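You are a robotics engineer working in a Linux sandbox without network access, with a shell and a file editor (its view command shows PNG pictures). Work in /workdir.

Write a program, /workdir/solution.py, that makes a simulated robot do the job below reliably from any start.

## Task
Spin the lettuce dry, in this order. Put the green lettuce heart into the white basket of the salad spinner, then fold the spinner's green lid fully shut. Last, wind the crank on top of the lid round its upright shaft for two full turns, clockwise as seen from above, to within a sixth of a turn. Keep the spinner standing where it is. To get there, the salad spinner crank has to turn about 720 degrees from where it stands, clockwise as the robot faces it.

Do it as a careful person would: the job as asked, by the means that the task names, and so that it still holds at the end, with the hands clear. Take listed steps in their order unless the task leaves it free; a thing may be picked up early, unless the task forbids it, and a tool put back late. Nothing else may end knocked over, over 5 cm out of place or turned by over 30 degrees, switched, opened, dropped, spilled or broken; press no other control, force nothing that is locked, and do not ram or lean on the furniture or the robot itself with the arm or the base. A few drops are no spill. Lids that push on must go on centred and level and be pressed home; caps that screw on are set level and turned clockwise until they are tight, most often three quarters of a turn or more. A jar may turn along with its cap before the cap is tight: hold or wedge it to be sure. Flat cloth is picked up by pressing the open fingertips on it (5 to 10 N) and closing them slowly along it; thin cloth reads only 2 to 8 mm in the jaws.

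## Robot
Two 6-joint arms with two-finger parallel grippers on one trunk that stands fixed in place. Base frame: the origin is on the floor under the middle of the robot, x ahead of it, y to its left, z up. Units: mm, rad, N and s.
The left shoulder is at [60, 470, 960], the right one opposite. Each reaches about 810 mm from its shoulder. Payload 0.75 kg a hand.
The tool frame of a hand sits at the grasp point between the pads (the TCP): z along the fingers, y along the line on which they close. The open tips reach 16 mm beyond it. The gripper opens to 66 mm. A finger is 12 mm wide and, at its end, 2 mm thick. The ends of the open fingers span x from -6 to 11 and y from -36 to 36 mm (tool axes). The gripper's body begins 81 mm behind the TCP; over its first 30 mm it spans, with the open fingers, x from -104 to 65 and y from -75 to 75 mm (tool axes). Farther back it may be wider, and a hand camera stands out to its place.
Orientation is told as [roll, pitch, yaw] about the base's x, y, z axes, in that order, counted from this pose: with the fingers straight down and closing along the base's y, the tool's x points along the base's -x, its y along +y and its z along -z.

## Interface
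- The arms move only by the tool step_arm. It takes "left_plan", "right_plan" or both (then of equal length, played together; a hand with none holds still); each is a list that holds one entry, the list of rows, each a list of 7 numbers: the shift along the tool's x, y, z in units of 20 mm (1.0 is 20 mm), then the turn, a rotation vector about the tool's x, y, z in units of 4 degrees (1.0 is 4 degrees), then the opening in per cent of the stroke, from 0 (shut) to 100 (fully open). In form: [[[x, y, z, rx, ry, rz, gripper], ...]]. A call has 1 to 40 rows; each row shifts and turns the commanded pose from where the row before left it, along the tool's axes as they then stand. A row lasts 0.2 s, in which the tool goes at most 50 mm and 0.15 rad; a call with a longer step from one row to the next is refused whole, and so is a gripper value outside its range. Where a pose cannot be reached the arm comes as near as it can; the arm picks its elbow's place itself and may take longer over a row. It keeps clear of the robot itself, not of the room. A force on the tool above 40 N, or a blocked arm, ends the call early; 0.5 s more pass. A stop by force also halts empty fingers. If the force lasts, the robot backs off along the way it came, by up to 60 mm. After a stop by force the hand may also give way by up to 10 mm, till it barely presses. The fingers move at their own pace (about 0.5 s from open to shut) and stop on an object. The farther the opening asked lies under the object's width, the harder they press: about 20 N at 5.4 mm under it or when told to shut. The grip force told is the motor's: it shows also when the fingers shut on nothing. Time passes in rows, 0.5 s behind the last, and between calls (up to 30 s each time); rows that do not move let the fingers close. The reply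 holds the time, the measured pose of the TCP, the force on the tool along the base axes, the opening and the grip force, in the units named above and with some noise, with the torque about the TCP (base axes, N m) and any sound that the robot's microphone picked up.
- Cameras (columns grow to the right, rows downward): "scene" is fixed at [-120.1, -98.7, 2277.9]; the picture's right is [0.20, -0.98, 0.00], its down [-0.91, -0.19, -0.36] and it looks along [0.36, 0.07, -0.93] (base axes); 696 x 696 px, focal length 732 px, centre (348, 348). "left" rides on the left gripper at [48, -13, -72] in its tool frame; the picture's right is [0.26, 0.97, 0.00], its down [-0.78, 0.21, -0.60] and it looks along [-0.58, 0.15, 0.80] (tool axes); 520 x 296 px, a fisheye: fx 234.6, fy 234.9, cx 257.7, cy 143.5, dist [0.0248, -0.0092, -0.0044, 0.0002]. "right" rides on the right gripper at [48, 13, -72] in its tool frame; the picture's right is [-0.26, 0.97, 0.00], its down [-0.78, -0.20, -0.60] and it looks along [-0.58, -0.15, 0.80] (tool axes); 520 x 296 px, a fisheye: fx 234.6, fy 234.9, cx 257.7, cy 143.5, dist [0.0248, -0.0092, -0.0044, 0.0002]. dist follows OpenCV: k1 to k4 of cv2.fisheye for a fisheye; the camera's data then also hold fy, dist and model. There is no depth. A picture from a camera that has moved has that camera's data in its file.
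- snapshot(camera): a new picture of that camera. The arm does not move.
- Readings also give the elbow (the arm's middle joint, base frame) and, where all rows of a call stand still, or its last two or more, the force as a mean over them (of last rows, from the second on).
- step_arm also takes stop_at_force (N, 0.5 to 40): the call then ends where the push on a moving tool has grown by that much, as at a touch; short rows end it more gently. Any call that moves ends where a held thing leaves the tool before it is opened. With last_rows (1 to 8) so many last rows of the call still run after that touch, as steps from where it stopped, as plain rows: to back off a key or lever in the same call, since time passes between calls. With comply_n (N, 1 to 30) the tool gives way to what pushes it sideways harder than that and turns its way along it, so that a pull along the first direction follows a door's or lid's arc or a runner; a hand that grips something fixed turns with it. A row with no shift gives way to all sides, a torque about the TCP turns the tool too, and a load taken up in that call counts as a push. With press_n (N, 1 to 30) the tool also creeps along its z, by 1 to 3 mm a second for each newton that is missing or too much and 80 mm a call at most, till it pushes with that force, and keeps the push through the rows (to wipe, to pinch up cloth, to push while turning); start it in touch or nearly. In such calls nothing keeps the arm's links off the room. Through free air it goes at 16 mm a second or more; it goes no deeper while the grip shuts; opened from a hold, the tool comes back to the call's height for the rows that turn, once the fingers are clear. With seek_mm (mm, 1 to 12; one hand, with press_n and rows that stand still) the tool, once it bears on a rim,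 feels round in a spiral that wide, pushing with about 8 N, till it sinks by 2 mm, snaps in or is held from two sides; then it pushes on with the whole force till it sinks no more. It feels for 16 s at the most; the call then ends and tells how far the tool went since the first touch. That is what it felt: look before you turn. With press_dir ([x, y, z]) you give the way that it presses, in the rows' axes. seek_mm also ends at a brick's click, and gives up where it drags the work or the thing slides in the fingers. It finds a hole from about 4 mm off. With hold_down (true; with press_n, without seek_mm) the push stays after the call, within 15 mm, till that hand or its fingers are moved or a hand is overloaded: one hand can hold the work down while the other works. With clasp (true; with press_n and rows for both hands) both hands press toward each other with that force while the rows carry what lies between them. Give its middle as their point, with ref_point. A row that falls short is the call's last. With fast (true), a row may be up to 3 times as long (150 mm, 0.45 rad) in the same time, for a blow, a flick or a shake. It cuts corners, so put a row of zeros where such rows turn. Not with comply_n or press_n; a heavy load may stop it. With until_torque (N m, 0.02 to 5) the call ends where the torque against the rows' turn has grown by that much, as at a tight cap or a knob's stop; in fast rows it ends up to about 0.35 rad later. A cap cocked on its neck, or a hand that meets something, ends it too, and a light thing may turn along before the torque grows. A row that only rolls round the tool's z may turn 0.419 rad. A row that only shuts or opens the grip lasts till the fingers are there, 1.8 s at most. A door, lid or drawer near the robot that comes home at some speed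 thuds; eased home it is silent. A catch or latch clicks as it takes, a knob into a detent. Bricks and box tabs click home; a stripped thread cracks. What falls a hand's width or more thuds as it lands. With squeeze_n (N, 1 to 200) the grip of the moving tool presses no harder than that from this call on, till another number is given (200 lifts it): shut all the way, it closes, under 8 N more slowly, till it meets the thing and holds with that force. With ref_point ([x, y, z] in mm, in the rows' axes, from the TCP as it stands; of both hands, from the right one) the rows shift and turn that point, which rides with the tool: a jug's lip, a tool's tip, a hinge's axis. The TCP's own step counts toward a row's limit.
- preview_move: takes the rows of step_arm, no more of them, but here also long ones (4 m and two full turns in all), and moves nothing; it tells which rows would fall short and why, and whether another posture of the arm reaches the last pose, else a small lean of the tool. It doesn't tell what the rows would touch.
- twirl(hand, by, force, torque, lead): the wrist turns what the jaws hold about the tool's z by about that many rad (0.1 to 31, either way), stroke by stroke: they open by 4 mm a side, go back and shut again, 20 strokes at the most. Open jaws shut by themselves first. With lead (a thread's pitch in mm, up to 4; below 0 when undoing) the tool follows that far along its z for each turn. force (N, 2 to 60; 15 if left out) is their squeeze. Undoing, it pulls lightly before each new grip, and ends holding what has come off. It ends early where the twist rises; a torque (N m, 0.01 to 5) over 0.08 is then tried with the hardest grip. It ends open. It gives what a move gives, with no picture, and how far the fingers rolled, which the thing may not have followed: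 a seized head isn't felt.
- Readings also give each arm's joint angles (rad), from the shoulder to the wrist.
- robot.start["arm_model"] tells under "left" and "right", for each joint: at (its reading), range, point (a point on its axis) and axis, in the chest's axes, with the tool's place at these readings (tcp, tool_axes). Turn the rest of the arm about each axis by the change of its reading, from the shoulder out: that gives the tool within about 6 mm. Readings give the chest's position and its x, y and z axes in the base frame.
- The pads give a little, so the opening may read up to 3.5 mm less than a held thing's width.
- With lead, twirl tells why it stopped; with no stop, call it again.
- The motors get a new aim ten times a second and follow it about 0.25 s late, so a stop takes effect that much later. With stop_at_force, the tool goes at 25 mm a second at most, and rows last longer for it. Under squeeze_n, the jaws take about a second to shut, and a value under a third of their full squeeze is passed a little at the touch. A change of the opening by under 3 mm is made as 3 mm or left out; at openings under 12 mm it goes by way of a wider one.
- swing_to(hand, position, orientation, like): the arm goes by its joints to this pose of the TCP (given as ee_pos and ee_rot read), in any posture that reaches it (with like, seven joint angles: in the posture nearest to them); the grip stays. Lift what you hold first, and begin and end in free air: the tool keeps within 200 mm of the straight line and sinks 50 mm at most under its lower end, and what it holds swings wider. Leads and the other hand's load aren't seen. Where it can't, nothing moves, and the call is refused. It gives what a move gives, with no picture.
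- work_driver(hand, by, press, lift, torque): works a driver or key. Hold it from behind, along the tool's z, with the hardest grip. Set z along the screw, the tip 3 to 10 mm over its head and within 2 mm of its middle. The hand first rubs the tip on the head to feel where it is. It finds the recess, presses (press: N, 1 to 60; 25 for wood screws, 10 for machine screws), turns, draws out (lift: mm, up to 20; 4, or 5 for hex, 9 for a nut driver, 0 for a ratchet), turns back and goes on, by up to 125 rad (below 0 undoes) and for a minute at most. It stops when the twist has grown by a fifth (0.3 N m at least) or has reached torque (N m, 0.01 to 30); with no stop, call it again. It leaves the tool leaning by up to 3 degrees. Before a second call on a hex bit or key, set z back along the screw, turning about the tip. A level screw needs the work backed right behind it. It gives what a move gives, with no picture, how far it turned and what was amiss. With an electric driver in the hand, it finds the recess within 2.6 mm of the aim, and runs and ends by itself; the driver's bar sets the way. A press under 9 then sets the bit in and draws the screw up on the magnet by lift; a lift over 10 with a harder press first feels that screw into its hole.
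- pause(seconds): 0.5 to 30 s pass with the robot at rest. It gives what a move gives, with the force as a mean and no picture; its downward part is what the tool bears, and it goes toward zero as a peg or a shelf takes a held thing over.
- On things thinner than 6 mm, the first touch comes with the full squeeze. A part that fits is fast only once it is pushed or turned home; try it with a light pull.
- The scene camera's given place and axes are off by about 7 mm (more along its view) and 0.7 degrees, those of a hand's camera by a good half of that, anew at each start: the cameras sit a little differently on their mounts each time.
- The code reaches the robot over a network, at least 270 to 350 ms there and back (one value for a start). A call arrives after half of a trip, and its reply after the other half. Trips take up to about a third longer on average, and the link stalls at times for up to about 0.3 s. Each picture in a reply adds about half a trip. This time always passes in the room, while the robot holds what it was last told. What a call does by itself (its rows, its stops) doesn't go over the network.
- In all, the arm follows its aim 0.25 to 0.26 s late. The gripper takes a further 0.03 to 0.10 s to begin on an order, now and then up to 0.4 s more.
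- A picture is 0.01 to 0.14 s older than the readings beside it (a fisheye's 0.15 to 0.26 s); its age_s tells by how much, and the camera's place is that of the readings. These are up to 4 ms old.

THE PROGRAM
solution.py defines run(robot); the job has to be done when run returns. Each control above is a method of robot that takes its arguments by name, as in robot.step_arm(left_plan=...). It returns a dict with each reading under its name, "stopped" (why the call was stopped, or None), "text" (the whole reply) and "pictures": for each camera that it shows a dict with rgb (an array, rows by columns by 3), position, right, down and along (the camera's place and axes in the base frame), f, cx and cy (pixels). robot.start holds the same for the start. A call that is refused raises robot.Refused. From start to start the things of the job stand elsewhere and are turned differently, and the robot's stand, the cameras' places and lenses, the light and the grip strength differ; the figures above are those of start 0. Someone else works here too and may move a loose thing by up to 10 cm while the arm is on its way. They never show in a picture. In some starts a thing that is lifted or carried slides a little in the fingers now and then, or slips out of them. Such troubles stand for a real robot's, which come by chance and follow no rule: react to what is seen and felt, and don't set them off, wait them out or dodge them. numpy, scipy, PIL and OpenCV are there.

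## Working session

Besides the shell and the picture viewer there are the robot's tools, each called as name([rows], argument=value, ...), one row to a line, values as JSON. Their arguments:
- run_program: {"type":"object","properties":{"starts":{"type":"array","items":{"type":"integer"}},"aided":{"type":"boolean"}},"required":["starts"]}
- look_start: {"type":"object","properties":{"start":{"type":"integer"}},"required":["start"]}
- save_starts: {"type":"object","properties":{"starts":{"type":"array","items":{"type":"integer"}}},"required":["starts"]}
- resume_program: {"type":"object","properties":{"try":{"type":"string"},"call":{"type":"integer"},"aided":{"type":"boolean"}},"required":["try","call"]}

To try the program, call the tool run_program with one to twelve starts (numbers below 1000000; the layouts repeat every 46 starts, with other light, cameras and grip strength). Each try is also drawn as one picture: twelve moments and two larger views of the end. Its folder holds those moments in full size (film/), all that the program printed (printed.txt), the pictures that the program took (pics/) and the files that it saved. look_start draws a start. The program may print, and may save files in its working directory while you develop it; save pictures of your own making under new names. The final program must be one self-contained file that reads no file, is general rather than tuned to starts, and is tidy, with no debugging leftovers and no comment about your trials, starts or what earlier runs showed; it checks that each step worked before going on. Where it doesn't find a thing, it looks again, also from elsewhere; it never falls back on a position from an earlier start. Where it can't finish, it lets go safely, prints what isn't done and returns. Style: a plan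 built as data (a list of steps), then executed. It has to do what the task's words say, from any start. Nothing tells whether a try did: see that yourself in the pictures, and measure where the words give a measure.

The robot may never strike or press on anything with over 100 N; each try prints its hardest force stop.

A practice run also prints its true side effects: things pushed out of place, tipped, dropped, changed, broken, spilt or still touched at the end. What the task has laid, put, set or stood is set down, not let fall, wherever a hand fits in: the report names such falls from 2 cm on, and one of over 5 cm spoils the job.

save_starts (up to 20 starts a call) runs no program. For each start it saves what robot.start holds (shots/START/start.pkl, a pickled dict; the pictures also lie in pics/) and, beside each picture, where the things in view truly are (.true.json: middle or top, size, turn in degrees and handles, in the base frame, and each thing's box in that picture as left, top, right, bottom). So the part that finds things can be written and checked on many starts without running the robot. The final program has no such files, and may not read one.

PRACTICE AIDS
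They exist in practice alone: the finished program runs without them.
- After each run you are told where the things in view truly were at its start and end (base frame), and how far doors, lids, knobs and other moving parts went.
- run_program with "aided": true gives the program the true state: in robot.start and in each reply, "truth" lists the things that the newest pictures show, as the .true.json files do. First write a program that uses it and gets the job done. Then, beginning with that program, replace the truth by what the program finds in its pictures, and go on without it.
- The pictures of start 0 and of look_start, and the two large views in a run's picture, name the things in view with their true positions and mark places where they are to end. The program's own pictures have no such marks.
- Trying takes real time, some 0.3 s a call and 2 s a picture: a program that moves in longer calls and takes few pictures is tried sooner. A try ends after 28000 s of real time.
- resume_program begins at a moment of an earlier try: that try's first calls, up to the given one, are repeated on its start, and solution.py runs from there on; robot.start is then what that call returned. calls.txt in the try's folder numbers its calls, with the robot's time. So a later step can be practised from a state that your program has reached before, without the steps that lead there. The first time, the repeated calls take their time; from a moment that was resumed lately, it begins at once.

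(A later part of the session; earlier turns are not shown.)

```bash
cd /workdir && cat src/e_job.py && cat dev/build.py dev/hook.py dev/ed.py && ls dev runs
```

```text
from d_choose import *  # BUILD-DROP


# ---------------------------------------------------------------- the steps

TURNS, TURNS_WITHIN, MOST_LOOKS = -4 * np.pi, np.radians(22), 24
TRAIL = 10.0
LETTUCE_SQUEEZE, LID_SQUEEZE = 5.0, 10.0
KNOB_PENALTY, ROOM_WANTED = 16.0, 15.0


def lettuce_balls(middle, way):
    """The lettuce as three balls along a direction."""
    return np.c_[middle + np.outer([-1, 0, 1], way) * (LETTUCE_HALF - LETTUCE_R), [LETTUCE_R] * 3]


def held_balls(pose, lettuce):
    """The lettuce in the tool frame of a hand that has shut on it at this pose."""
    way = circle(1, 0, lettuce.heading) @ pose.axes * [1, 0, 1]
    return lettuce_balls((lettuce.middle - pose.tcp) @ pose.axes * [1, 0, 1], unit(way))


TAKEN_BALLS = lettuce_balls(TAKE_SHORT * UP, UP)


class Job:
    """What is known of the room and of the work so far, and the steps that act on it."""

    def __init__(self, robot):
        self.robot = robot
        self.arms = [Arm(robot, "left"), Arm(robot, "right")]
        self.spinner = self.lettuce = self.picker = self.placer = None
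        self.lettuce_is_in = False
        self.measured = {}
        self.way_out = {}
        self.crank_start, self.wound = None, 0.0

    # -- helpers

    def other(self, arm):
        return self.arms[self.arms[0] is arm]

    def holder(self):
        return next((arm for arm in self.arms if len(arm.load)), None)

    def travel(self, arm, pose):
        arm.travel(pose, self.spinner, self.other(arm).bulk())

    def park(self, arm):
        if length(arm.target().tcp - arm.home.tcp) > 30:
            self.travel(arm, arm.home)

    def withdraw(self, arm):
        """Open the fingers, unless they carry the lettuce, and leave by the way that was noted."""
        if arm.side in self.way_out:
            opening, shift = self.way_out.pop(arm.side)
            if not len(arm.load):
                arm.grip(opening)
            arm.reach(arm.target().shifted(shift))

    def check_load(self, arm):
        if arm.gap < 12:
            raise Trouble("the lettuce is not in the fingers")

    def scene(self):
        return View(self.robot.snapshot(camera="scene")["pictures"]["scene"])

    def table_views(self):
        """Views of the table: the scene camera's, then each free hand's from a few places."""
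        yield self.scene()
        for x, y in ((400, 0), (400, 250), (620, 0), (620, 250), (400, 450)):
            for arm in self.arms[::-1]:
                if not len(arm.load):
                    middle = xyz(x, y * np.sign(arm.shoulder[1]), TABLE_Z)
                    unknown = [] if self.spinner else [np.r_[450, 0, 700, 470]]
                    points = middle + circle(150, 0, np.arange(12) * np.pi / 6)
                    view = choose_view(arm, self.spinner, points, 480, np.r_[self.other(arm).bulk(), np.reshape(unknown, (-1, 4))])
                    if np.isfinite(view.score):
                        self.travel(arm, view.pose)
                        yield arm.look()
                        self.park(arm)

    def spinner_in(self, view):
        """The spinner as a view shows it, lid open or shut, or None."""
        fits = []
        for lid in (LID_OPEN, 0.0):
            guess = search_spinner(view, lid)
            if lid == 0 and self.spinner is not None:
                guess = replace(guess, yaw=self.spinner.yaw, crank=self.spinner.crank)
            if view.tcp is None:
                fit = fit_spinner(view, guess, SCENE_SLACK, 10)
            else:
                fit = fit_by_hand(view, guess, SURVEY_SLACK * [2, 2, 1, 3, 1, 1, 1])
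            if fit.lid_share > 0.4 and (lid == 0 or fit.bowl_share > 0.45) and fit.count > 45:
                fits.append(fit)
        best = max(fits, key=lambda fit: fit.count, default=None)
        return best and replace(best.spinner, at=best.spinner.at * [1, 1, 0])

    def find_spinner(self):
        for arm in self.arms:
            if not len(arm.load):
                self.park(arm)
        self.measured.clear()
        for view in self.table_views():
            spinner = self.spinner_in(view)
            if spinner:
                self.spinner = spinner
                return
        raise Trouble("no spinner in sight")

    def measure_spinner(self, arm, near=None):
        """Look at the whole spinner with a hand's camera, so that its place holds for that hand."""
        spinner, angles = self.spinner, np.arange(16) * np.pi / 8
        points = np.r_[spinner.lid_points(np.r_[circle(LID_R + 15, 0, angles), [[0, BAR_Y - 15, 0]] * 4]),
                       spinner.body_points(circle(BOWL_R + 15, BOWL_TOP, angles))]
        if spinner.lid == 0:
            points = np.r_[points[:20], spinner.lid_points(circle(CRANK_R + 20, KNOB_TOP, angles))]
        view = choose_view(arm, spinner, points, 400 if spinner.lid else 260, self.other(arm).bulk(), near, spinner.lid == 0)
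        view = best_of([view], "a look at the spinner")
        self.travel(arm, view.pose)
        fit = fit_by_hand(arm.look(), replace(spinner, at=spinner.at * [1, 1, 0]), SURVEY_SLACK if spinner.lid else SHUT_SLACK)
        print("  survey", arm.side, (fit.spinner.at - spinner.at).round(1), fit[2:])  # DEV
        if fit.lid_share < 0.45 or fit.count < 50 or (spinner.lid and fit.bowl_share < 0.45):
            raise Trouble("the spinner is not where it was seen")
        self.spinner = self.measured[arm.side] = fit.spinner
        return fit.view

    def check_spinner(self, arm):
        """A last look from close by: takes up small errors, and notices a spinner that has been moved."""
        view = arm.look()
        view.fingers = np.r_[view.fingers, arm.pose.carry(arm.load + [0, 0, 0, 12])]
        fit = fit_by_hand(view, self.spinner, CLOSE_SLACK)
        print("  close", arm.side, (fit.spinner.at - self.spinner.at).round(1), fit[2:])  # DEV
        if fit.count >= 12 and max(fit.lid_share, fit.bowl_share) > 0.5 and length(fit.spinner.at - self.spinner.at) < 15:
            self.spinner = fit.spinner
            return fit.view
        fit = fit_spinner(self.scene(), self.spinner, SCENE_SLACK, 20)
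        if fit.count < 45 or length(fit.spinner.at - self.spinner.at) > 45:
            raise Trouble("the spinner is not where it was seen")
        return view

    def see_crank(self, view):
        """Find the knob, and bring the count of the crank's turn up to date."""
        angle, score = crank_angle(view, self.spinner)
        if score < 0.5:
            raise Trouble("the crank's knob is not in sight")
        self.spinner = replace(self.spinner, crank=angle)
        if self.crank_start is None:
            self.crank_start = angle
        self.wound += wrapped(angle - self.crank_start - self.wound)
        print("  wound", np.degrees(self.wound).round(), round(score, 2))  # DEV

    def in_basket(self, view):
        level = FLOOR_Z + LETTUCE_R
        return spot_lettuce(view, self.spinner, level, xyz(*self.spinner.at[:2], level), FLOOR_R + 10) is not None

    def pinch(self, arm, part, pose, squeeze):
        """Go in from the stand-off and shut the fingers on the lid's handle or on the knob."""
        pinch = PINCHES[part]
        arm.reach(pose.back(28))
        self.way_out[arm.side] = pinch.come, -PINCH_STANDOFF * pose.axes[:, 2]
        arm.reach(pose, 8)
        if not pinch.least < arm.grip(0, squeeze) < pinch.most:
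            raise Trouble(f"the fingers missed the {part}")

    # -- steps

    def find_lettuce(self):
        if self.lettuce_is_in or self.holder():
            return
        if self.spinner.lid == 0:
            raise Trouble("the lid is shut before the lettuce is in")
        for view in self.table_views():
            self.lettuce_is_in = self.in_basket(view)
            self.lettuce = spot_lettuce(view, self.spinner)
            if self.lettuce_is_in or self.lettuce:
                return
        raise Trouble("no lettuce in sight")

    def share_out(self):
        """Choose the hand that picks and the hand that sets down, and let them measure the spinner."""
        if self.lettuce_is_in:
            return
        self.picker = self.holder()
        if self.picker:
            load = self.picker.load
        else:
            pick = best_of([choose_pick(arm, self.spinner, self.lettuce, ()) for arm in self.arms], "the lettuce")
            self.picker, load = pick.arm, held_balls(pick.pose, self.lettuce)
        self.placer, helper = self.picker, self.other(self.picker)
        room = choose_set_down(self.picker, self.spinner, load, ()).detail[1]
        if room < ROOM_WANTED and choose_set_down(helper, self.spinner, TAKEN_BALLS, ()).detail[1] > room + 5:
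            self.placer = helper
            self.measure_spinner(helper)
            self.park(helper)
        print("  room", round(room), self.picker.side, self.placer.side)  # DEV
        self.measure_spinner(self.picker)

    def pick_lettuce(self):
        if self.lettuce_is_in or self.holder():
            return
        arm = self.picker
        arm.opening = STROKE
        for height in [PICK_STANDOFF] * 4:
            grip = best_of([choose_pick(arm, self.spinner, self.lettuce, ())], "the lettuce").pose
            self.travel(arm, grip.back(height).shifted(20 * grip.axes[:, 0]))
            if self.follow_lettuce(arm, 160) < 20:
                break
        grip = best_of([choose_pick(arm, self.spinner, self.lettuce, ())], "the lettuce").pose
        self.way_out[arm.side] = STROKE, 60 * UP
        arm.reach(grip.back(45))
        before = self.lettuce.middle
        if self.follow_lettuce(arm, 60) > 20:
            raise Trouble("the lettuce has moved")
        grip = grip.shifted(self.lettuce.middle - before)
        self.way_out[arm.side] = STROKE, 50 * UP - 50 * grip.axes[:, 2]
        arm.reach(grip, 10)
        arm.grip(0, LETTUCE_SQUEEZE)
        self.check_load(arm)
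        arm.load = held_balls(arm.pose, self.lettuce)
        self.withdraw(arm)
        self.check_load(arm)

    def follow_lettuce(self, arm, within):
        """Find the lettuce again under the hand. Gives how far it lies from where it was expected."""
        seen = spot_lettuce(arm.look(), self.spinner, near=self.lettuce.middle, within=within)
        if seen is None:
            raise Trouble("the lettuce is not where it was seen")
        swing = abs(wrapped(2 * (seen.heading - self.lettuce.heading))) / 2
        moved = max(length(seen.middle - self.lettuce.middle), LETTUCE_HALF * swing)
        print("  lettuce", seen.middle.round(), np.degrees(seen.heading).round(), seen.size.round(), seen.whole, round(moved))  # DEV
        self.lettuce = seen
        return moved

    def hand_over(self):
        if self.lettuce_is_in or self.holder() is self.placer:
            return
        giver, taker = self.picker, self.placer
        choice = best_of([choose_handover(giver, taker, self.spinner)], "handing over")
        self.travel(giver, choice.detail)
        self.check_load(giver)
        offset = self.measured[taker.side].at - self.measured[giver.side].at
        middle = giver.pose.carry(giver.load)[1, :3] + offset * (length(offset) < 30)
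        taker.opening = STROKE

        def take(back):
            return Pose(middle, choice.pose.axes).back(TAKE_SHORT + back)

        taker.travel(take(TAKE_STANDOFF), self.spinner, giver.bulk() - [0, 0, 0, 25])
        for back in (TAKE_STANDOFF, 55):
            self.way_out[taker.side] = STROKE, -80 * choice.pose.axes[:, 2]
            taker.reach(take(back))
            middle = held_middle(taker.look(), self.spinner, middle)
        taker.reach(take(0), 10)
        taker.grip(0, LETTUCE_SQUEEZE)
        if taker.gap < 12:
            raise Trouble("the second hand missed the lettuce")
        taker.load, giver.load = TAKEN_BALLS, NO_BALLS
        self.way_out[giver.side] = STROKE, -70 * choice.detail.axes[:, 2] + 15 * choice.pose.axes[:, 2]
        self.withdraw(giver)
        self.withdraw(taker)
        self.check_load(taker)
        self.spinner = self.measured[taker.side]
        giver.travel(giver.home, self.spinner, taker.bulk() - [0, 0, 0, 25])

    def set_lettuce_down(self):
        if self.lettuce_is_in:
            return
        arm, planned = self.placer, self.spinner
        choice = best_of([choose_set_down(arm, planned, arm.load, self.other(arm).bulk())], "the basket")
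        above, room = choice.detail
        if room < 0:
            raise Trouble("no room for the hand in the basket")
        self.travel(arm, above)
        arm.reach(above)
        self.check_load(arm)
        self.check_spinner(arm)
        shift, way = self.spinner.at - planned.at, above.tcp - choice.pose.tcp
        self.way_out[arm.side] = RELEASE_GAP, way
        arm.reach(choice.pose.shifted(shift + 0.3 * way))
        arm.reach(choice.pose.shifted(shift), 8)
        arm.load = NO_BALLS
        self.withdraw(arm)
        arm.opening = STROKE
        floor = self.spinner.body_points(circle(FLOOR_R, FLOOR_Z, np.arange(12) * np.pi / 6))
        view = choose_view(arm, self.spinner, floor, 330, self.other(arm).bulk(), from_above=True)
        self.travel(arm, best_of([view], "a look into the basket").pose)
        self.lettuce_is_in = self.in_basket(arm.look())
        if not self.lettuce_is_in:
            raise Trouble("the lettuce does not show in the basket")

    def fold_lid(self):
        if self.spinner.lid == 0:
            return
        choices = [choose_lid_hold(arm, self.spinner, part, ()) for arm in self.arms for part in PINCHES]
        choice = best_of([c._replace(score=c.score - KNOB_PENALTY * (c.detail[0] == "crank")) for c in choices], "the lid")
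        arm, (part, hold) = choice.arm, choice.detail
        print("  lid", arm.side, part, round(choice.score))  # DEV
        self.park(self.other(arm))
        self.measure_spinner(arm, choice.pose)
        part, hold = best_of([choose_lid_hold(arm, self.spinner, part, ())], "the lid").detail
        arm.opening = PINCHES[part].come
        self.travel(arm, hold(self.spinner, LID_OPEN).back(PINCH_STANDOFF))
        view = self.check_spinner(arm)
        if part == "crank":
            self.see_crank(view)
        self.pinch(arm, part, hold(self.spinner, LID_OPEN), LID_SQUEEZE)
        self.way_out[arm.side] = PINCHES[part].go, -55 * hold(self.spinner, 0).axes[:, 2]
        arm.play([hold(self.spinner, lid) for lid in np.radians(np.r_[94, 92, 89:7:-3, 6, 4.5])])
        shut = hold(self.spinner, 0)
        for press in range(0, 25, 4):
            if "click" in arm.heard:
                break
            arm.line(shut.shifted(-press * UP), 3)
        print("  shut", arm.heard, press, (arm.pose.tcp - shut.tcp).round(1), arm.gap)  # DEV
        self.spinner = replace(self.spinner, lid=0.0)
        self.withdraw(arm)

    def wind_crank(self):
        arm = best_of([choose_winder(arm, self.spinner) for arm in self.arms], "the crank").arm
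        self.park(self.other(arm))
        arm.opening = STROKE
        self.see_crank(self.measure_spinner(arm))
        for _ in range(MOST_LOOKS):
            if abs(TURNS - self.wound) < TURNS_WITHIN:
                return
            stroke = best_of([choose_stroke(arm, self.spinner, TURNS - self.wound, self.other(arm).bulk())], "the crank")
            above = stroke.pose.back(PINCH_STANDOFF)
            if arm.pose.apart(above) > 55:
                self.travel(arm, above)
            else:
                self.push_knob_round(arm, *stroke.detail)
            fit = fit_by_hand(arm.look(), self.spinner, SHUT_SLACK)
            print("  over", (fit.spinner.at - self.spinner.at).round(1), fit[2:])  # DEV
            if fit.lid_share < 0.45 or fit.count < 20:
                raise Trouble("the spinner is not where it was seen")
            self.spinner = fit.spinner
            self.see_crank(fit.view)
        raise Trouble("the crank does not follow the hand")

    def push_knob_round(self, arm, by, flip):
        """One stroke. The fingers stand loosely round the knob, so that they cannot drag the spinner."""
        turned = np.linspace(0, by, int(abs(by) / 0.11) + 2)
        poses, start = knob_cage(arm, self.spinner, turned, flip), self.spinner.at
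        gap = 34 + 34 * np.max(length(poses.axes[:, :2, 2]))
        lead = np.sign(by) * (gap / 2 - KNOB_R + TRAIL)
        arm.reach(poses.pick(0).back(40))
        self.way_out[arm.side] = STROKE, -PINCH_STANDOFF * poses.axes[0, :, 2]
        arm.reach(poses.pick(0), 10)
        arm.grip(gap)
        self.wound += by / 2
        print("  stroke", np.degrees(by).round(), flip, round(gap))  # DEV
        for part in np.array_split(turned[1:], len(turned) // 9 + 1):
            poses = knob_cage(arm, self.spinner, part, flip, lead)
            arm.play([poses.pick(index) for index in range(len(part))])
            self.way_out[arm.side] = STROKE, -PINCH_STANDOFF * poses.axes[-1, :, 2]
            fit = fit_spinner(arm.look(), self.spinner, CLOSE_SLACK, 22)
            print("    in", (fit.spinner.at - start).round(1), fit[2:])  # DEV
            if fit.lid_share > 0.5:
                self.spinner = fit.spinner
            if length(self.spinner.at - start) > 18:
                break
        self.withdraw(arm)

    def clear_hands(self):
        for arm in self.arms:
            self.park(arm)

    def back_off(self):
        """After trouble: leave what the hands are at, and forget a load that is no longer there."""
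        for arm in self.arms:
            try:
                if len(arm.load) and arm.grip(0) < 12:
                    arm.load = NO_BALLS
                self.withdraw(arm)
            except Trouble as trouble:
                print(f"backing off: {trouble}")


# ---------------------------------------------------------------- the plan

Step = namedtuple("Step", "name act again_from")
LOOK = "find the spinner"
PLAN = [
    Step(LOOK, Job.find_spinner, LOOK),
    Step("find the lettuce", Job.find_lettuce, LOOK),
    Step("share out the work between the hands", Job.share_out, LOOK),
    Step("pick up the lettuce", Job.pick_lettuce, LOOK),
    Step("pass the lettuce to the hand that fits into the basket", Job.hand_over, LOOK),
    Step("set the lettuce down in the basket", Job.set_lettuce_down, LOOK),
    Step("fold the lid shut", Job.fold_lid, LOOK),
    Step("wind the crank two turns clockwise", Job.wind_crank, LOOK),
    Step("take the hands clear", Job.clear_hands, "take the hands clear"),
]
TRIES = 4


def run(robot):
    job = Job(robot)
    names = [step.name for step in PLAN]
    failures = dict.fromkeys(names, 0)
    index = 0
    while index < len(PLAN):
        step = PLAN[index]
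        try:
            print("STEP", step.name)  # DEV
            step.act(job)
            index += 1
        except Trouble as trouble:
            print(f"{step.name}: {trouble}")
            job.back_off()
            failures[step.name] += 1
            if failures[step.name] == TRIES:
                print("Not done: " + "; ".join(names[index:]))
                return
            index = names.index(step.again_from)
    print("Done: the lettuce is in the basket, the lid is shut and the crank has made two turns.")
import sys,glob
dev=len(sys.argv)>1
out=''
for f in sorted(glob.glob('/workdir/src/?_*.py')):
    for l in open(f):
        if 'BUILD-DROP' in l or (not dev and l.rstrip().endswith('# DEV')): continue
        out+=l
if dev: out+=open('/workdir/dev/hook.py').read()
open('/workdir/solution.py','w').write(out); compile(out,'s','exec')


import pickle as _pickle
class _Spy:
    def __init__(s,r): s.r=r; s.start=r.start; s.Refused=r.Refused; s.log=[]; s.last=r.start; s.n=0
    def __getattr__(s,name):
        def call(**kw):
            o=getattr(s.r,name)(**kw); s.n+=1
            if name=='snapshot':
                d={k:v for k,v in s.last.items() if k not in('arm_model','text')}; d['pictures']=o['pictures']; d['truth']=o.get('truth'); d['n']=s.n
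                if _job and hasattr(_job[0],'spinner'): d['spinner']=_job[0].spinner and dict(_job[0].spinner.__dict__)
                s.log.append(d)
                T={t['name']:t for t in (d['truth'] or [])}
                cam=list(o['pictures'])[0]
                if cam!='scene' and 'salad spinner crank' in T and 'salad spinner' in T and T['salad spinner lid']['now']<5:
                    a=[a for a in _job[0].arms if a.side==cam][0]; k=T['salad spinner crank']; ang=np.radians(T['salad spinner']['yaw']+k['now'])
                    print('      lag',np.degrees(wrapped(2*(ang-np.arctan2(a.pose.axes[1,0],a.pose.axes[0,0])))/2).round(),'crank',k['now'],'h',(a.pose.tcp[2]-874-_job[0].spinner.at[2]).round(),T['salad spinner']['centre'],T['salad spinner']['yaw'])
                if T: _calls.write(f"{s.n} truth "+' | '.join(f"{k[-7:]} {t.get('now',t['centre'])} {t.get('yaw','')} {t.get('tilt','')} {t.get('handles','')}" for k,t in T.items())+'\n')
            elif 'time_s' in o:
                s.last=o
                for side in('left','right'):
                    if side+'_plan' in kw or kw.get('hand')==side:
                        a=[a for a in _job[0].arms if a.side==side][0]
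                        odd=[l for l in o['text'].split('\n') if not l.startswith(('stops so far','left_','right_','chest','time','left joints','right joints'))]
                        _calls.write(f"{s.n} t{o['time_s']} {side} {name} n{len(kw.get(side+'_plan',[[]])[0])} {o[side+'_ee_pos']} miss {(o[side+'_ee_pos']-a.target().tcp).round(1)} F{o[side+'_ft_force']} gap {o[side+'_finger_gap']} {odd}\n"); _calls.flush()
                        if odd: print('  !',s.n,odd)
            return o
        return call
_job=[]; _init=Job.__init__
def _i(s,r): _job.append(s); _init(s,r)
Job.__init__=_i; _run=run; _calls=open('moves.txt','w')
def run(robot):
    np.set_printoptions(legacy='1.25',suppress=True)
    spy=_Spy(robot)
    try: _run(spy)
    finally: _pickle.dump(spy.log,open('log.pkl','wb'))
_print=print; _dev=open('dev.txt','w')
def print(*a):
    _print(*a,file=_dev,flush=True)
    if not str(a[0]).startswith((' ','STEP')): _print(*a)
V,A,C,J,G=['/workdir/src/'+n for n in('b_vision.py','c_arm.py','d_choose.py','e_job.py','a_geometry.py')]
def sub(f,a,b,n=1):
    s=open(f).read(); assert a in s,(f,a); open(f,'w').write(s.replace(a,b,n))
def cut(f,start,end,new):
    s=open(f).read(); i=s.index(start); j=s.index(end,i) if end else len(s); open(f,'w').write(s[:i]+new+s[j:])
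dev:
__pycache__
build.py
calib.py
cam.py
draw.py
ed.py
feas.py
feas2.py
hook.py
kin.py
ld.py
m0.jpg
m1.jpg
mont.py
showlog.py
t_fits.py
t_fric.py
t_hand.py
t_plan.py
t_scene.py
t_stroke.py
t_tilt.py

runs:
003_start0
004_start0
005_start15
006_start17
007_start2
008_start0
008_start2
009_start2
009_start3
009_start4
009_start8
```

```bash
cd /workdir && python3 dev/build.py && wc solution.py && cat runs/009_start4/dev.txt && cat runs/009_start4/moves.txt | cut -c1-260 | sed -n 1,200p | grep -v truth | sed -n 35,70p
```

```text
 1352  7810 64662 solution.pycat: runs/009_start4/dev.txt: No such file or directory
```

run_program(starts=[0])

```text
start 0: the program ran to its end; ended at 240 s after 118 calls; force stops 0; side effects: none; picture: runs/010_start0/film.png
truly, at the start (base frame, mm): lettuce heart middle [404.0, -215.0, 766.0]; salad spinner middle [375.0, 67.0, 806.0], turned -135.0 degrees; salad spinner lid middle [462.0, -20.0, 1001.0], turned to 95.0 degrees (shut 0.0, open 95.0); salad spinner crank middle [465.0, -76.0, 996.0], turned to 0.0 degrees (shut 0.0, open 360.0)
truly, at the end (base frame, mm): lettuce heart middle [401.0, 68.0, 774.0]; salad spinner middle [367.0, 66.0, 806.0], turned -139.0 degrees; salad spinner lid middle [361.0, 73.0, 870.0], turned to -0.0 degrees (shut 0.0, open 95.0); salad spinner crank middle [327.0, 57.0, 912.0], turned to -737.5 degrees (shut 0.0, open 360.0)
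truly, parts that move: salad spinner lid turns from 0 (shut) to 95 (open) degrees: 95 at the start, -0 to 95 on the way, -0 at the end; salad spinner crank turns from 0 (shut) to 360 (open) degrees: 0 at the start, -737.5 to 0 on the way, -737.5 at the end; salad spinner basket turns from 0 (shut) to 360 (open) degrees: 0.1 at the start, -2212.5 to 0.1 on the way, -2212.5 at the end
Done: the lettuce is in the basket, the lid is shut and the crank has made two turns.
```

```bash
cd /workdir && ls runs/009_start4 runs/009_start4/pics | head -70; cat runs/009_start4/printed.txt; cat runs/009_start4/moves.txt | cut -c1-330 | sed -n 40,85p
```

```text
runs/009_start4:
calls.txt
film
film.png
log.pkl
moves.txt
pics
printed.txt
solution.py

runs/009_start4/pics:
000_left.json
000_left.png
000_right.json
000_right.png
000_scene.json
000_scene.png
001_scene.json
001_scene.png
002_scene.json
002_scene.png
004_left.json
004_left.png
008_right.json
008_right.png
011_right.json
011_right.png
013_right.json
013_right.png
017_right.json
017_right.png
030_left.json
030_left.png
032_left.json
032_left.png
050_left.json
050_left.png
061_left.json
061_left.png
064_left.json
064_left.png
066_left.json
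066_left.png
082_scene.json
082_scene.png
084_left.json
084_left.png
087_left.json
087_left.png
094_left.json
094_left.png
096_left.json
096_left.png
099_left.json
099_left.png
101_left.json
101_left.png
103_left.json
103_left.png
108_left.json
108_left.png
110_left.json
110_left.png
118_left.json
118_left.png
120_left.json
120_left.png
122_left.json
122_left.png
124_left.json
STEP find the spinner
STEP find the lettuce
STEP share out the work between the hands
  survey left [  8.9 -18.7  -1.5] (0.6601941747572816, 0.6597938144329897, 132)
  room 8 right left
  survey right [-6.4 -3.6  4.2] (0.8761904761904762, 0.6956521739130435, 140)
STEP pick up the lettuce
  lettuce [ 400. -221.  768.] -162.0 [79. 46.] True 25
  lettuce [ 398. -221.  768.] -160.0 [79. 45.] True 2
  lettuce [ 399. -221.  768.] -160.0 [79. 46.] True 1
STEP pass the lettuce to the hand that fits into the basket
  held [11.  -2.  13.6]
  held [2.4 0.8 0.4]
STEP set the lettuce down in the basket
  close left [-5.6 -1.9 -6.7] (0.45, 0.926829268292683, 47)
STEP fold the lid shut
  lid left crank 17
  survey left [ 4.5  5.8 -1.6] (0.89, 0.78, 128)
  close left [9.8 0.2 0.6] (0.8648648648648649, 0.15, 67)
  wound 0.0 1.0
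  ! 57 ['heard: click', 'stopped in row 23 (left hand): the held thing left the tool; the commanded pose is now the measured one']
fold the lid shut: left arm: stopped in row 23 (left hand): the held thing left the tool; the commanded pose is now the measured one
STEP find the spinner
STEP find the lettuce
STEP share out the work between the hands
STEP pick up the lettuce
STEP pass the lettuce to the hand that fits into the basket
STEP set the lettuce down in the basket
STEP fold the lid shut
STEP wind the crank two turns clockwise
      lag 26.0 crank -17.6 h 183.0 [435.0, 69.0, 806.0] 87.0
  survey left [  3.4 -16.5   0.6] (0.6736842105263158, 0.0, 64)
  wound -38.0 1.39
      lag -1.0 crank -17.6 h 113.0 [435.0, 69.0, 806.0] 87.0
  over [-3.9  1.2 -1.6] (0.6, 0.0, 36)
  wound -45.0 1.26
  stroke -250.0 -1 41
      lag -5.0 crank -75.7 h 42.0 [435.0, 69.0, 806.0] 87.0
    in [-0.4 -1.7 -1.6] (0.45098039215686275, 0.0, 23)
      lag -9.0 crank -130.2 h 40.0 [435.0, 69.0, 806.0] 87.0
    in [-0.1  0.9 -2.6] (0.5, 0.0, 21)
      lag -11.0 crank -182.7 h 33.0 [435.0, 69.0, 806.0] 87.0
    in [ 0.7 -0.4  0.5] (0.4, 0.0, 12)
      lag -8.0 crank -229.2 h 26.0 [435.0, 69.0, 806.0] 87.0
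    in [ 4.2 -0.6 -4.8] (0.8148148148148148, 0.0, 22)
      lag 4.0 crank -267.9 h 31.0 [435.0, 69.0, 806.0] 87.0
    in [ 2.1 -0.8 -4.7] (0.8214285714285714, 0.0, 23)
      lag 4.0 crank -268.1 h 122.0 [435.0, 69.0, 806.0] 87.0
  over [-9.3 -2.5  0.4] (0.8837209302325582, 0.0, 38)
  wound -298.0 1.27
      lag 8.0 crank -268.1 h 114.0 [435.0, 69.0, 806.0] 87.0
  over [16.5  5.  -0.9] (0.675, 0.0, 54)
  wound -289.0 1.15
  stroke -209.0 1 41
      lag -6.0 crank -328.9 h 39.0 [435.0, 69.0, 806.0] 87.0
    in [-1.7 -3.6  2.1] (0.8823529411764706, 0.0, 30)
      lag -11.0 crank -388.7 h 40.0 [435.0, 69.0, 806.0] 87.0
    in [-3.9 -5.  -0.6] (0.5573770491803278, 0.0, 34)
      lag -10.0 crank -436.8 h 41.0 [435.0, 69.0, 806.0] 87.0
    in [-6.7 -4.6 -0.8] (0.9722222222222222, 0.0, 35)
      lag -7.0 crank -482.8 h 39.0 [435.0, 69.0, 806.0] 87.0
    in [-7.4 -1.8 -1.8] (0.39622641509433965, 0.0, 21)
      lag -7.0 crank -482.8 h 130.0 [435.0, 69.0, 806.0] 87.0
  over [-2.5  1.8  1.6] (0.6833333333333333, 0.0, 41)
  wound -500.0 1.67
      lag -4.0 crank -482.8 h 112.0 [435.0, 69.0, 806.0] 87.0
  over [ 5.  -3.9  2.1] (0.5625, 0.0, 36)
  wound -498.0 0.9
  stroke -181.0 -1 42
      lag -4.0 crank -530.3 h 34.0 [435.0, 69.0, 806.0] 87.0
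    in [-0.4 -0.7  1.7] (0.4, 0.0, 14)
      lag 3.0 crank -566.4 h 28.0 [435.0, 69.0, 806.0] 87.0
    in [ 0.5  1.1 -2.9] (0.75, 0.0, 24)
      lag 5.0 crank -608.4 h 31.0 [435.0, 69.0, 806.0] 87.0
    in [-2.3  1.  -2.2] (1.0, 0.0, 24)
      lag 10.0 crank -648.2 h 31.0 [435.0, 69.0, 806.0] 87.0
    in [-4.3  2.1 -1.3] (0.7586206896551724, 0.0, 22)
      lag 8.0 crank -649.5 h 116.0 [435.0, 69.0, 806.0] 87.0
  over [-6.2  1.7  0.6] (0.926829268292683, 0.0, 38)
  wound -681.0 1.21
      lag 10.0 crank -649.5 h 118.0 [435.0, 69.0, 806.0] 87.0
  over [14.   1.3 -1.5] (0.6575342465753424, 0.0, 48)
  wound -671.0 1.08
  stroke -49.0 1 34
      lag -1.0 crank -675.2 h 32.0 [435.0, 69.0, 806.0] 87.0
    in [ 0.7 -1.1 -1.3] (0.8235294117647058, 0.0, 28)
      lag -3.0 crank -700.1 h 39.0 [436.0, 72.0, 806.0] 85.0
    in [-0.4  0.1  0.2] (0.8, 0.0, 32)
      lag -4.0 crank -700.3 h 124.0 [436.0, 72.0, 806.0] 85.0
  over [-8.7 -3.4  6.4] (0.7096774193548387, 0.0, 44)
  wound -734.0 1.01
STEP take the hands clear
Done: the lettuce is in the basket, the lid is shut and the crank has made two turns.
40 t83.0 left step_arm n7 [465.2, 47.9, 844.8] miss [3.6 1.2 3.9] F[4.0, -2.8, 6.7] gap 18.6 []
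41 t84.2 left step_arm n2 [461.4, 45.9, 839.4] miss [-0.2 -0.8 -1.5] F[4.5, -4.3, 4.6] gap 18.6 []
42 t86.3 left step_arm n6 [460.9, 41.9, 799.1] miss [-0.7  1.4 -0.7] F[-8.8, 10.3, 5.5] gap 18.6 []
43 t87.8 left step_arm n2 [460.6, 40.6, 797.8] miss [-1.   0.1 -2. ] F[-9.8, 11.0, 3.5] gap 60.0 []
44 t90.6 left step_arm n10 [456.2, 59.5, 906.4] miss [ -5.2  -1.6 -30.4] F[0.4, -1.4, -8.4] gap 60.0 []
45 t91.8 left step_arm n2 [460.5, 60.0, 937.4] miss [-0.9 -1.1  0.6] F[-6.2, 4.5, -7.5] gap 60.0 []
46 t97.7 left step_arm n24 [459.5, 90.5, 961.9] miss [ 0.4 -0.1 -2.5] F[-24.5, 17.2, -5.2] gap 65.7 []
47 truth e heart [459.0, 75.0, 774.0]    | spinner [450.0, 59.0, 806.0] 100.0 0  | ner lid 95.0   [[320.0, 36.0, 1139.0]] | r crank 0.0   [[267.0, 78.0, 995.0]] |  basket 0.1    | coaster [746.0, -30.0, 758.0] -81.0 0  |  shaker [858.0, -16.0, 804.0] -102.0 0  |  shaker [847.0, -67.0, 804.0] -102.0 0  | lemon [571.0, -307.0, 779
48 t104.0 left step_arm n22 [234.2, 150.6, 1154.4] miss [-0.1 -0.6  1.9] F[1.3, 3.5, 1.5] gap 65.7 []
49 truth e heart [459.0, 75.0, 774.0]    | spinner [450.0, 59.0, 806.0] 100.0 0  | ner lid 95.0   [[320.0, 36.0, 1139.0]] | r crank 0.0   [[267.0, 78.0, 995.0]]
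50 t108.5 left step_arm n12 [191.1, 67.0, 978.8] miss [ 0.9 -0.2  0.5] F[-1.2, -1.6, 4.6] gap 58.9 []
51 truth e heart [459.0, 75.0, 774.0]    | spinner [450.0, 59.0, 806.0] 100.0 0  | ner lid 95.0   [[320.0, 36.0, 1139.0]] | r crank 0.0   [[267.0, 78.0, 995.0]] |  basket 0.1   
52 t111.1 left step_arm n4 [246.8, 72.4, 971.6] miss [  0.5  -0.5 -12.6] F[-1.8, -14.4, -6.8] gap 58.9 []
53 t112.4 left step_arm n2 [246.8, 72.1, 979.5] miss [ 0.5 -0.8 -4.7] F[-0.2, -14.8, -8.6] gap 58.9 []
54 t114.1 left step_arm n4 [273.6, 75.7, 981.8] miss [-0.4 -0.9 -4.5] F[-0.8, -15.8, -9.0] gap 58.9 []
55 t115.4 left step_arm n2 [274.5, 76.5, 984.9] miss [ 0.5 -0.1 -1.4] F[-0.4, -15.1, -9.6] gap 58.9 []
56 t119.3 left step_arm n2 [275.0, 77.0, 985.0] miss [ 1.   0.4 -1.3] F[-1.1, -3.0, -0.8] gap 19.4 []
57 t125.1 left step_arm n32 [413.7, 100.8, 987.3] miss [-45.2  -8.7  57.7] F[0.5, 0.7, 0.5] gap 0.0 ['heard: click', 'stopped in row 23 (left hand): the held thing left the tool; the commanded pose is now the measured one']
58 t126.8 left step_arm n2 [413.3, 100.5, 986.7] miss [-0.4 -0.3 -0.6] F[1.0, -3.2, 1.7] gap 50.5 []
59 t128.4 left step_arm n4 [412.6, 101.7, 1024.9] miss [ -1.3  -1.6 -17.3] F[-0.2, -1.7, -8.6] gap 50.5 []
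60 t129.7 left step_arm n2 [414.2, 102.6, 1039.1] miss [ 0.3 -0.7 -3.1] F[-0.7, -1.8, -8.7] gap 50.5 []
61 t130.8 left swing_to n0 [414.0, 102.3, 1037.8] miss [ 0.1 -1.  -4.4] F[0.2, 0.1, 3.7] gap 50.5 []
62 t135.6 left step_arm n19 [304.6, 468.2, 1152.6] miss [ 4.4 -1.3 -5.8] F[11.9, -0.7, 10.9] gap 50.5 []
63 truth e heart [457.0, 74.0, 774.0]    | spinner [435.0, 69.0, 806.0] 87.0 0  | ner lid -0.0   [[583.0, 61.0, 866.0]] | r crank -17.6   [[460.0, 115.0, 923.0]]
64 t140.6 left step_arm n14 [432.2, 95.0, 1057.0] miss [-0.5  4.1 -7.7] F[-14.5, 11.9, -5.5] gap 66.1 []
65 truth e heart [457.0, 74.0, 774.0]    | spinner [435.0, 69.0, 806.0] 87.0 0  | ner lid -0.0   [[583.0, 61.0, 866.0]] | r crank -17.6   [[460.0, 115.0, 923.0]] |  basket -52.7    | coaster [746.0, -30.0, 758.0] -81.0 0 
66 t144.5 left step_arm n9 [456.7, 115.4, 987.9] miss [-0.9  1.7 -7.7] F[-20.3, 19.0, -8.1] gap 66.1 []
67 truth e heart [457.0, 74.0, 774.0]    | spinner [435.0, 69.0, 806.0] 87.0 0  | ner lid -0.0   [[583.0, 61.0, 866.0]] | r crank -17.6   [[460.0, 115.0, 923.0]] |  basket -52.7    | coaster [746.0, -30.0, 758.0] -81.0 0 
68 t147.0 left step_arm n3 [458.9, 114.2, 954.1] miss [ 0.8  1.2 -4.9] F[5.5, -5.0, 6.1] gap 66.1 []
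69 t148.3 left step_arm n2 [457.9, 113.8, 955.6] miss [-0.2  0.8 -3.4] F[-19.3, 18.6, -6.1] gap 66.1 []
70 t150.1 left step_arm n5 [458.1, 113.5, 920.7] miss [-0.   0.5  1.7] F[3.7, -1.5, 5.9] gap 66.1 []
71 t152.7 left step_arm n2 [457.8, 113.6, 917.2] miss [-0.3  0.6 -1.8] F[-2.1, 2.1, 3.5] gap 42.2 []
72 t155.2 left step_arm n8 [490.0, 67.8, 914.9] miss [ 0.2  5.3 -4.1] F[-21.0, 21.5, -2.8] gap 42.2 []
73 truth e heart [430.0, 62.0, 774.0]    | spinner [435.0, 69.0, 806.0] 87.0 0  | ner lid -0.0   [[583.0, 61.0, 866.0]] | r crank -75.7   [[492.0, 78.0, 923.0]] |  basket -227.1    | coaster [746.0, -30.0, 758.0] -81.0 0  |  shaker [858.0, -16.0, 804.0] -102.0 0  |  shaker [847.0, -67.0, 804.0] -102.0 0  | lemon [571.0, -307.0, 
74 t158.3 left step_arm n8 [470.8, 29.8, 912.9] miss [ 4.   6.1 -6.1] F[-18.4, 23.3, -4.7] gap 42.2 []
75 truth e heart [454.0, 78.0, 774.0]    | spinner [435.0, 69.0, 806.0] 87.0 0  | ner lid -0.0   [[583.0, 61.0, 866.0]] | r crank -130.2   [[479.0, 34.0, 923.0]] |  basket -390.7    | coaster [746.0, -30.0, 758.0] -81.0 0  | lemon [571.0, -307.0, 779.0]    |  shaker [847.0, -67.0, 804.0] -102.0 0  |  shaker [858.0, -16.0, 804.0]
76 t161.3 left step_arm n8 [427.7, 22.0, 906.5] miss [  5.3   5.6 -12.5] F[2.2, 2.0, -1.1] gap 42.2 []
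77 truth e heart [437.0, 55.0, 774.0]    | spinner [435.0, 69.0, 806.0] 87.0 0  | ner lid -0.0   [[583.0, 61.0, 866.0]] | r crank -182.7   [[438.0, 19.0, 923.0]] |  basket -548.0    | coaster [746.0, -30.0, 758.0] -81.0 0  | lemon [571.0, -307.0, 779.0]    |  shaker [847.0, -67.0, 804.0] -102.0 0  |  shaker [858.0, -16.0, 804.0]
78 t164.3 left step_arm n8 [391.2, 49.2, 899.1] miss [  3.    3.4 -19.9] F[19.5, -23.1, 2.5] gap 42.6 []
79 truth e heart [439.0, 83.0, 774.0]    | spinner [435.0, 69.0, 806.0] 87.0 0  | ner lid -0.0   [[583.0, 61.0, 866.0]] | r crank -229.2   [[403.0, 38.0, 923.0]] |  basket -687.6    | coaster [746.0, -30.0, 758.0] -81.0 0  | lemon [571.0, -307.0, 779.0]   
80 t167.4 left step_arm n8 [389.4, 86.6, 899.6] miss [ -3.5  -3.7 -14.6] F[14.4, -20.9, 0.8] gap 42.6 []
81 truth e heart [457.0, 66.0, 774.0]    | spinner [435.0, 69.0, 806.0] 87.0 0  | ner lid -0.0   [[583.0, 61.0, 866.0]] | r crank -267.9   [[393.0, 70.0, 923.0]] |  basket -803.8    | coaster [746.0, -30.0, 758.0] -81.0 0  | lemon [571.0, -307.0, 779.0]   
82 t169.4 left step_arm n2 [391.0, 89.9, 900.5] miss [ -1.9  -0.4 -13.7] F[8.9, -10.6, 0.3] gap 66.1 []
83 t171.5 left step_arm n6 [392.0, 90.2, 964.4] miss [ -0.9  -0.1 -24.8] F[-0.4, -1.5, -9.2] gap 66.1 []
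84 t172.8 left step_arm n2 [393.8, 88.8, 990.0] miss [ 0.9 -1.5  0.8] F[-4.5, 3.6, -7.7] gap 66.1 []
85 truth e heart [457.0, 66.0, 774.0]    | spinner [435.0, 69.0, 806.0] 87.0 0  | ner lid -0.0   [[583.0, 61.0, 866.0]] | r crank -268.1   [[393.0, 69.0, 923.0]] |  basket -804.4    | coaster [746.0, -30.0, 758.0] -81.0 0 
```

```bash
cd /workdir && cat dev/showlog.py dev/ld.py dev/t_plan.py dev/t_fits.py dev/t_stroke.py dev/draw.py dev/mont.py; cat shots/4/pics/*scene.true.json | head -120
```

```text
import sys,pickle; sys.path[:0]=['/workdir/src','/workdir/dev']
from draw import *
run=sys.argv[1]; log=pickle.load(open(run+'/log.pkl','rb'))
sel=[int(a) for a in sys.argv[2:]]
ims=[]
for d in log:
    for cam,p in d['pictures'].items():
        if sel and d['n'] not in sel: continue
        if not sel and cam=='scene': continue
        i=np.ascontiguousarray(p['rgb'][...,::-1]).copy()
        cv2.putText(i,f"{d['n']} {cam}",(5,20),0,0.6,(0,0,255),2); ims.append(i)
cv2.imwrite('/tmp/log.png',mont(ims,3))
print([(d['n'],list(d['pictures'])) for d in log])
import json,pickle,numpy as np
def load(s):
    st=pickle.load(open(f'/workdir/shots/{s}/start.pkl','rb'))
    T={x['name']:x for x in json.load(open(f'/workdir/shots/{s}/pics/000_scene.true.json'))['things']}
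    return st,T
def true_pose(T):
    ax=np.array(T['salad spinner lid']['axis']); yaw=np.radians(T['salad spinner']['yaw'])
    return np.r_[np.array(T['salad spinner']['centre'][:2])-8*np.array([-np.sin(yaw),np.cos(yaw)]),yaw]
import sys,time; sys.path[:0]=['/workdir/src','/workdir/dev']
from d_choose import *; from ld import *
class Rb: pass
def desc(p): return round(np.degrees(np.arccos(-p.axes[2,2])))
for s in [int(a) for a in sys.argv[1:]] or range(36):
    st,T=load(s); x,y,yaw=true_pose(T); sp=Spinner(np.array([x,y,0]),yaw); rb=Rb(); rb.start=st
    L,R=Arm(rb,'left'),Arm(rb,'right'); t=time.time()
    let=Leafy(np.array(T['lettuce heart']['centre'])+[0,0,2],.26 if s!=3 else 1.06,0,0,0)
    pk=choose_pick(R,sp,let,()); 
    R.load=np.c_[(let.middle+circle(np.array([-20,0,20]),0,let.heading)-pk.pose.tcp)@pk.pose.axes,[18]*3]
    sd=choose_set_down(R,sp,R.load,())
    out=[s,'pick',round(pk.score),desc(pk.pose),'set',round(sd.score),desc(sd.pose),R.room(sd.pose,R.shape(56),sp,('table',)).round()]
    if out[-1]<14:
        R.pose=pk.pose.back(100); h=choose_handover(R,L,sp); ld=np.array([(0,0,8+z,18) for z in(-20,0,20)],float); s2=choose_set_down(L,sp,ld,())
        out+=['HAND',round(h.score),h.pose.tcp.round(),desc(h.detail),desc(h.pose),'set',round(s2.score),desc(s2.pose)]
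    for part in('handle','crank'):
        c=max((choose_lid_hold(a,sp,part,()) for a in(L,R)),key=lambda c:c.score); out+=[part,c.arm.side[0],np.round(c.score)]
    c=max((choose_crank_hold(a,replace(sp,lid=0),()) for a in(L,R)),key=lambda c:c.score); out+=['wind',c.arm.side[0],round(c.score),desc(c.pose)]
    print(*out,round(time.time()-t,1))
import sys,pickle,time; sys.path[:0]=['/workdir/src','/workdir/dev']
from e_job import *; from draw import *
np.set_printoptions(legacy='1.25',suppress=True)
for run in sys.argv[1:]:
  log=pickle.load(open(run+'/log.pkl','rb')); ims=[]; print(run)
  for d in log:
    cam=list(d['pictures'])[0]
    if cam=='scene' or not d['spinner'] or not d['spinner']['lid']: continue
    T={t['name']:t for t in d['truth']}
    if 'salad spinner lid' not in T or 'salad spinner' not in T: continue
    x,y,yaw=true_pose(T); sp=Spinner(**d['spinner']); v=handview(d,cam)
    f=fit_by_hand(v,sp,SURVEY_SLACK); tilt=np.degrees(to_rotvec(f.view.axes@v.axes.T))
    if f.count>50: print(d['n'],cam,np.round(d[cam+'_ee_pos']),'prior',(sp.at-[x,y,0]).round(),np.degrees(wrapped(sp.yaw-yaw)).round(1),'off',(f.spinner.at-[x,y,0]).round(),'tilt',tilt.round(1),'yaw',np.degrees(wrapped(f.spinner.yaw-yaw)).round(1),round(f.lid_share,2),round(f.bowl_share,2),f.count)
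import sys,pickle,time; sys.path[:0]=['/workdir/src','/workdir/dev']
from e_job import *; from draw import *
np.set_printoptions(legacy='1.25',suppress=True)
run=sys.argv[1]; log=pickle.load(open(run+'/log.pkl','rb')); ims=[]
for d in log:
    cam=list(d['pictures'])[0]
    if cam=='scene' or not d['spinner'] or d['spinner']['lid']: continue
    T={t['name']:t for t in d['truth']}; x,y,yaw=true_pose(T); sp=Spinner(**d['spinner']); v=handview(d,cam)
    k=T['salad spinner crank']['handles'][0]
    f=fit_by_hand(v,sp,SURVEY_SLACK*[1,1,2,3,1,1,1]); kn,sc=spot_knob(f.view,f.spinner,15)
    kw=f.spinner.lid_points(kn); tilt=np.degrees(to_rotvec(f.view.axes@v.axes.T))
    ang=np.degrees(wrapped(np.arctan2(*(kw-f.spinner.at)[1::-1])-yaw-np.radians(T['salad spinner crank']['now'])))
    print(d['n'],np.round(d[cam+'_ee_pos']),'off',(f.spinner.at-[x,y,0]).round(),'tilt',tilt.round(1),'yaw',np.degrees(wrapped(f.spinner.yaw-yaw)).round(),round(f.lid_share,2),f.count,'knob r',length(kn).round(),'ang',ang.round(),'koff',(kw-k)[:2].round(),round(sc,2),'T',T['salad spinner']['tilt'])
    i=overlay(d['pictures'][cam],f.view,f.spinner); cv2.putText(i,str(d['n']),(5,20),0,.6,(0,0,255),2)
    for h in(KNOB_FOOT,KNOB_TOP):
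        for u in f.view.pixels(f.spinner.lid_points(kn+circle(KNOB_R,h,np.arange(16)*np.pi/8))): cv2.circle(i,tuple(int(a) for a in u),1,(255,0,0),-1)
    ims.append(i)
cv2.imwrite('/tmp/log.png',mont(ims[:int(sys.argv[2]) if len(sys.argv)>2 else 15],3))
import sys; sys.path[:0]=['/workdir/src','/workdir/dev']
from b_vision import *; from mont import *; from ld import *
def overlay(pic,view,sp,k=1):
    i=cv2.resize(np.ascontiguousarray(pic['rgb'][...,::-1]),None,fx=k,fy=k,interpolation=cv2.INTER_CUBIC)
    for o in lid_outlines(view,sp)+bowl_outlines(view,sp):
        if not len(o.points): continue
        px=view.pixels(o.points)
        for u,s in zip(px,view.shows(px)): cv2.circle(i,(int((u[0]+.5)*k),int((u[1]+.5)*k)),1,(255,0,255) if s else (0,0,255),-1)
    return i
def handview(o,side):
    p=np.array(o[side+'_ee_pos']);R=Rotation.from_euler('xyz',o[side+'_ee_rot']).as_matrix()@FINGERS_DOWN
    b=finger_balls(o[side+'_finger_gap'])
    return View(o['pictures'][side],p,np.c_[p+b[:,:3]@R.T,b[:,3]])
import sys,cv2,numpy as np
def mont(ims,cols,size=None):
    if size: ims=[cv2.resize(i,size,interpolation=cv2.INTER_AREA) for i in ims]
    h=max(i.shape[0] for i in ims); w=max(i.shape[1] for i in ims)
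    rows=(len(ims)+cols-1)//cols
    o=np.zeros((rows*h,cols*w,3),np.uint8)
    for k,i in enumerate(ims):
        r,c=divmod(k,cols); o[r*h:r*h+i.shape[0],c*w:c*w+i.shape[1]]=i
    return o
{"time_s": 0.0, "things": [{"name": "lettuce heart", "centre": [404.0, -215.0, 766.0], "corners": [[443.0, -211.0, 762.0], [446.0, -198.0, 771.0], [372.0, -211.0, 755.0], [372.0, -232.0, 759.0]], "top_z": 788.0, "box": [429, 363, 452, 399]}, {"name": "salad spinner", "centre": [450.0, 59.0, 806.0], "size": [230.0, 240.0, 112.0], "yaw": 100.0, "tilt": 0, "foot_top_z": [750.0, 862.0], "box": [267, 282, 373, 390]}, {"name": "salad spinner lid", "centre": [329.0, 38.0, 1001.0], "handles": [[320.0, 36.0, 1139.0]], "moves": "turns", "axis": [0.17, -0.99, 0.0], "pivot": [335.0, 39.0, 874.0], "now": 95.0, "shut_open": [0.0, 95.0], "box": [259, 342, 381, 381]}, {"name": "salad spinner crank", "centre": [281.0, 68.0, 996.0], "handles": [[267.0, 78.0, 995.0]], "moves": "turns", "axis": [-0.98, -0.17, -0.09], "pivot": [317.0, 36.0, 998.0], "now": 0.0, "shut_open": [0.0, 360.0], "box": [289, 373, 325, 405]}]}
```

```bash
cd /workdir && ls runs/009_start4/film; python3 dev/showlog.py runs/009_start4 49 51 65
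```

```text
00_0s.png
01_10s.png
02_32s.png
03_53s.png
04_72s.png
05_91s.png
06_119s.png
07_136s.png
08_161s.png
09_192s.png
10_228s.png
11_271s.png
[(1, ['scene']), (2, ['scene']), (4, ['left']), (7, ['right']), (9, ['right']), (11, ['right']), (14, ['right']), (24, ['left']), (26, ['left']), (39, ['left']), (47, ['left']), (49, ['left']), (51, ['left']), (63, ['scene']), (65, ['left']), (67, ['left']), (73, ['left']), (75, ['left']), (77, ['left']), (79, ['left']), (81, ['left']), (85, ['left']), (87, ['left']), (93, ['left']), (95, ['left']), (97, ['left']), (99, ['left']), (103, ['left']), (105, ['left']), (111, ['left']), (113, ['left']), (115, ['left']), (117, ['left']), (121, ['left']), (123, ['left']), (129, ['left']), (131, ['left']), (135, ['left'])]
```

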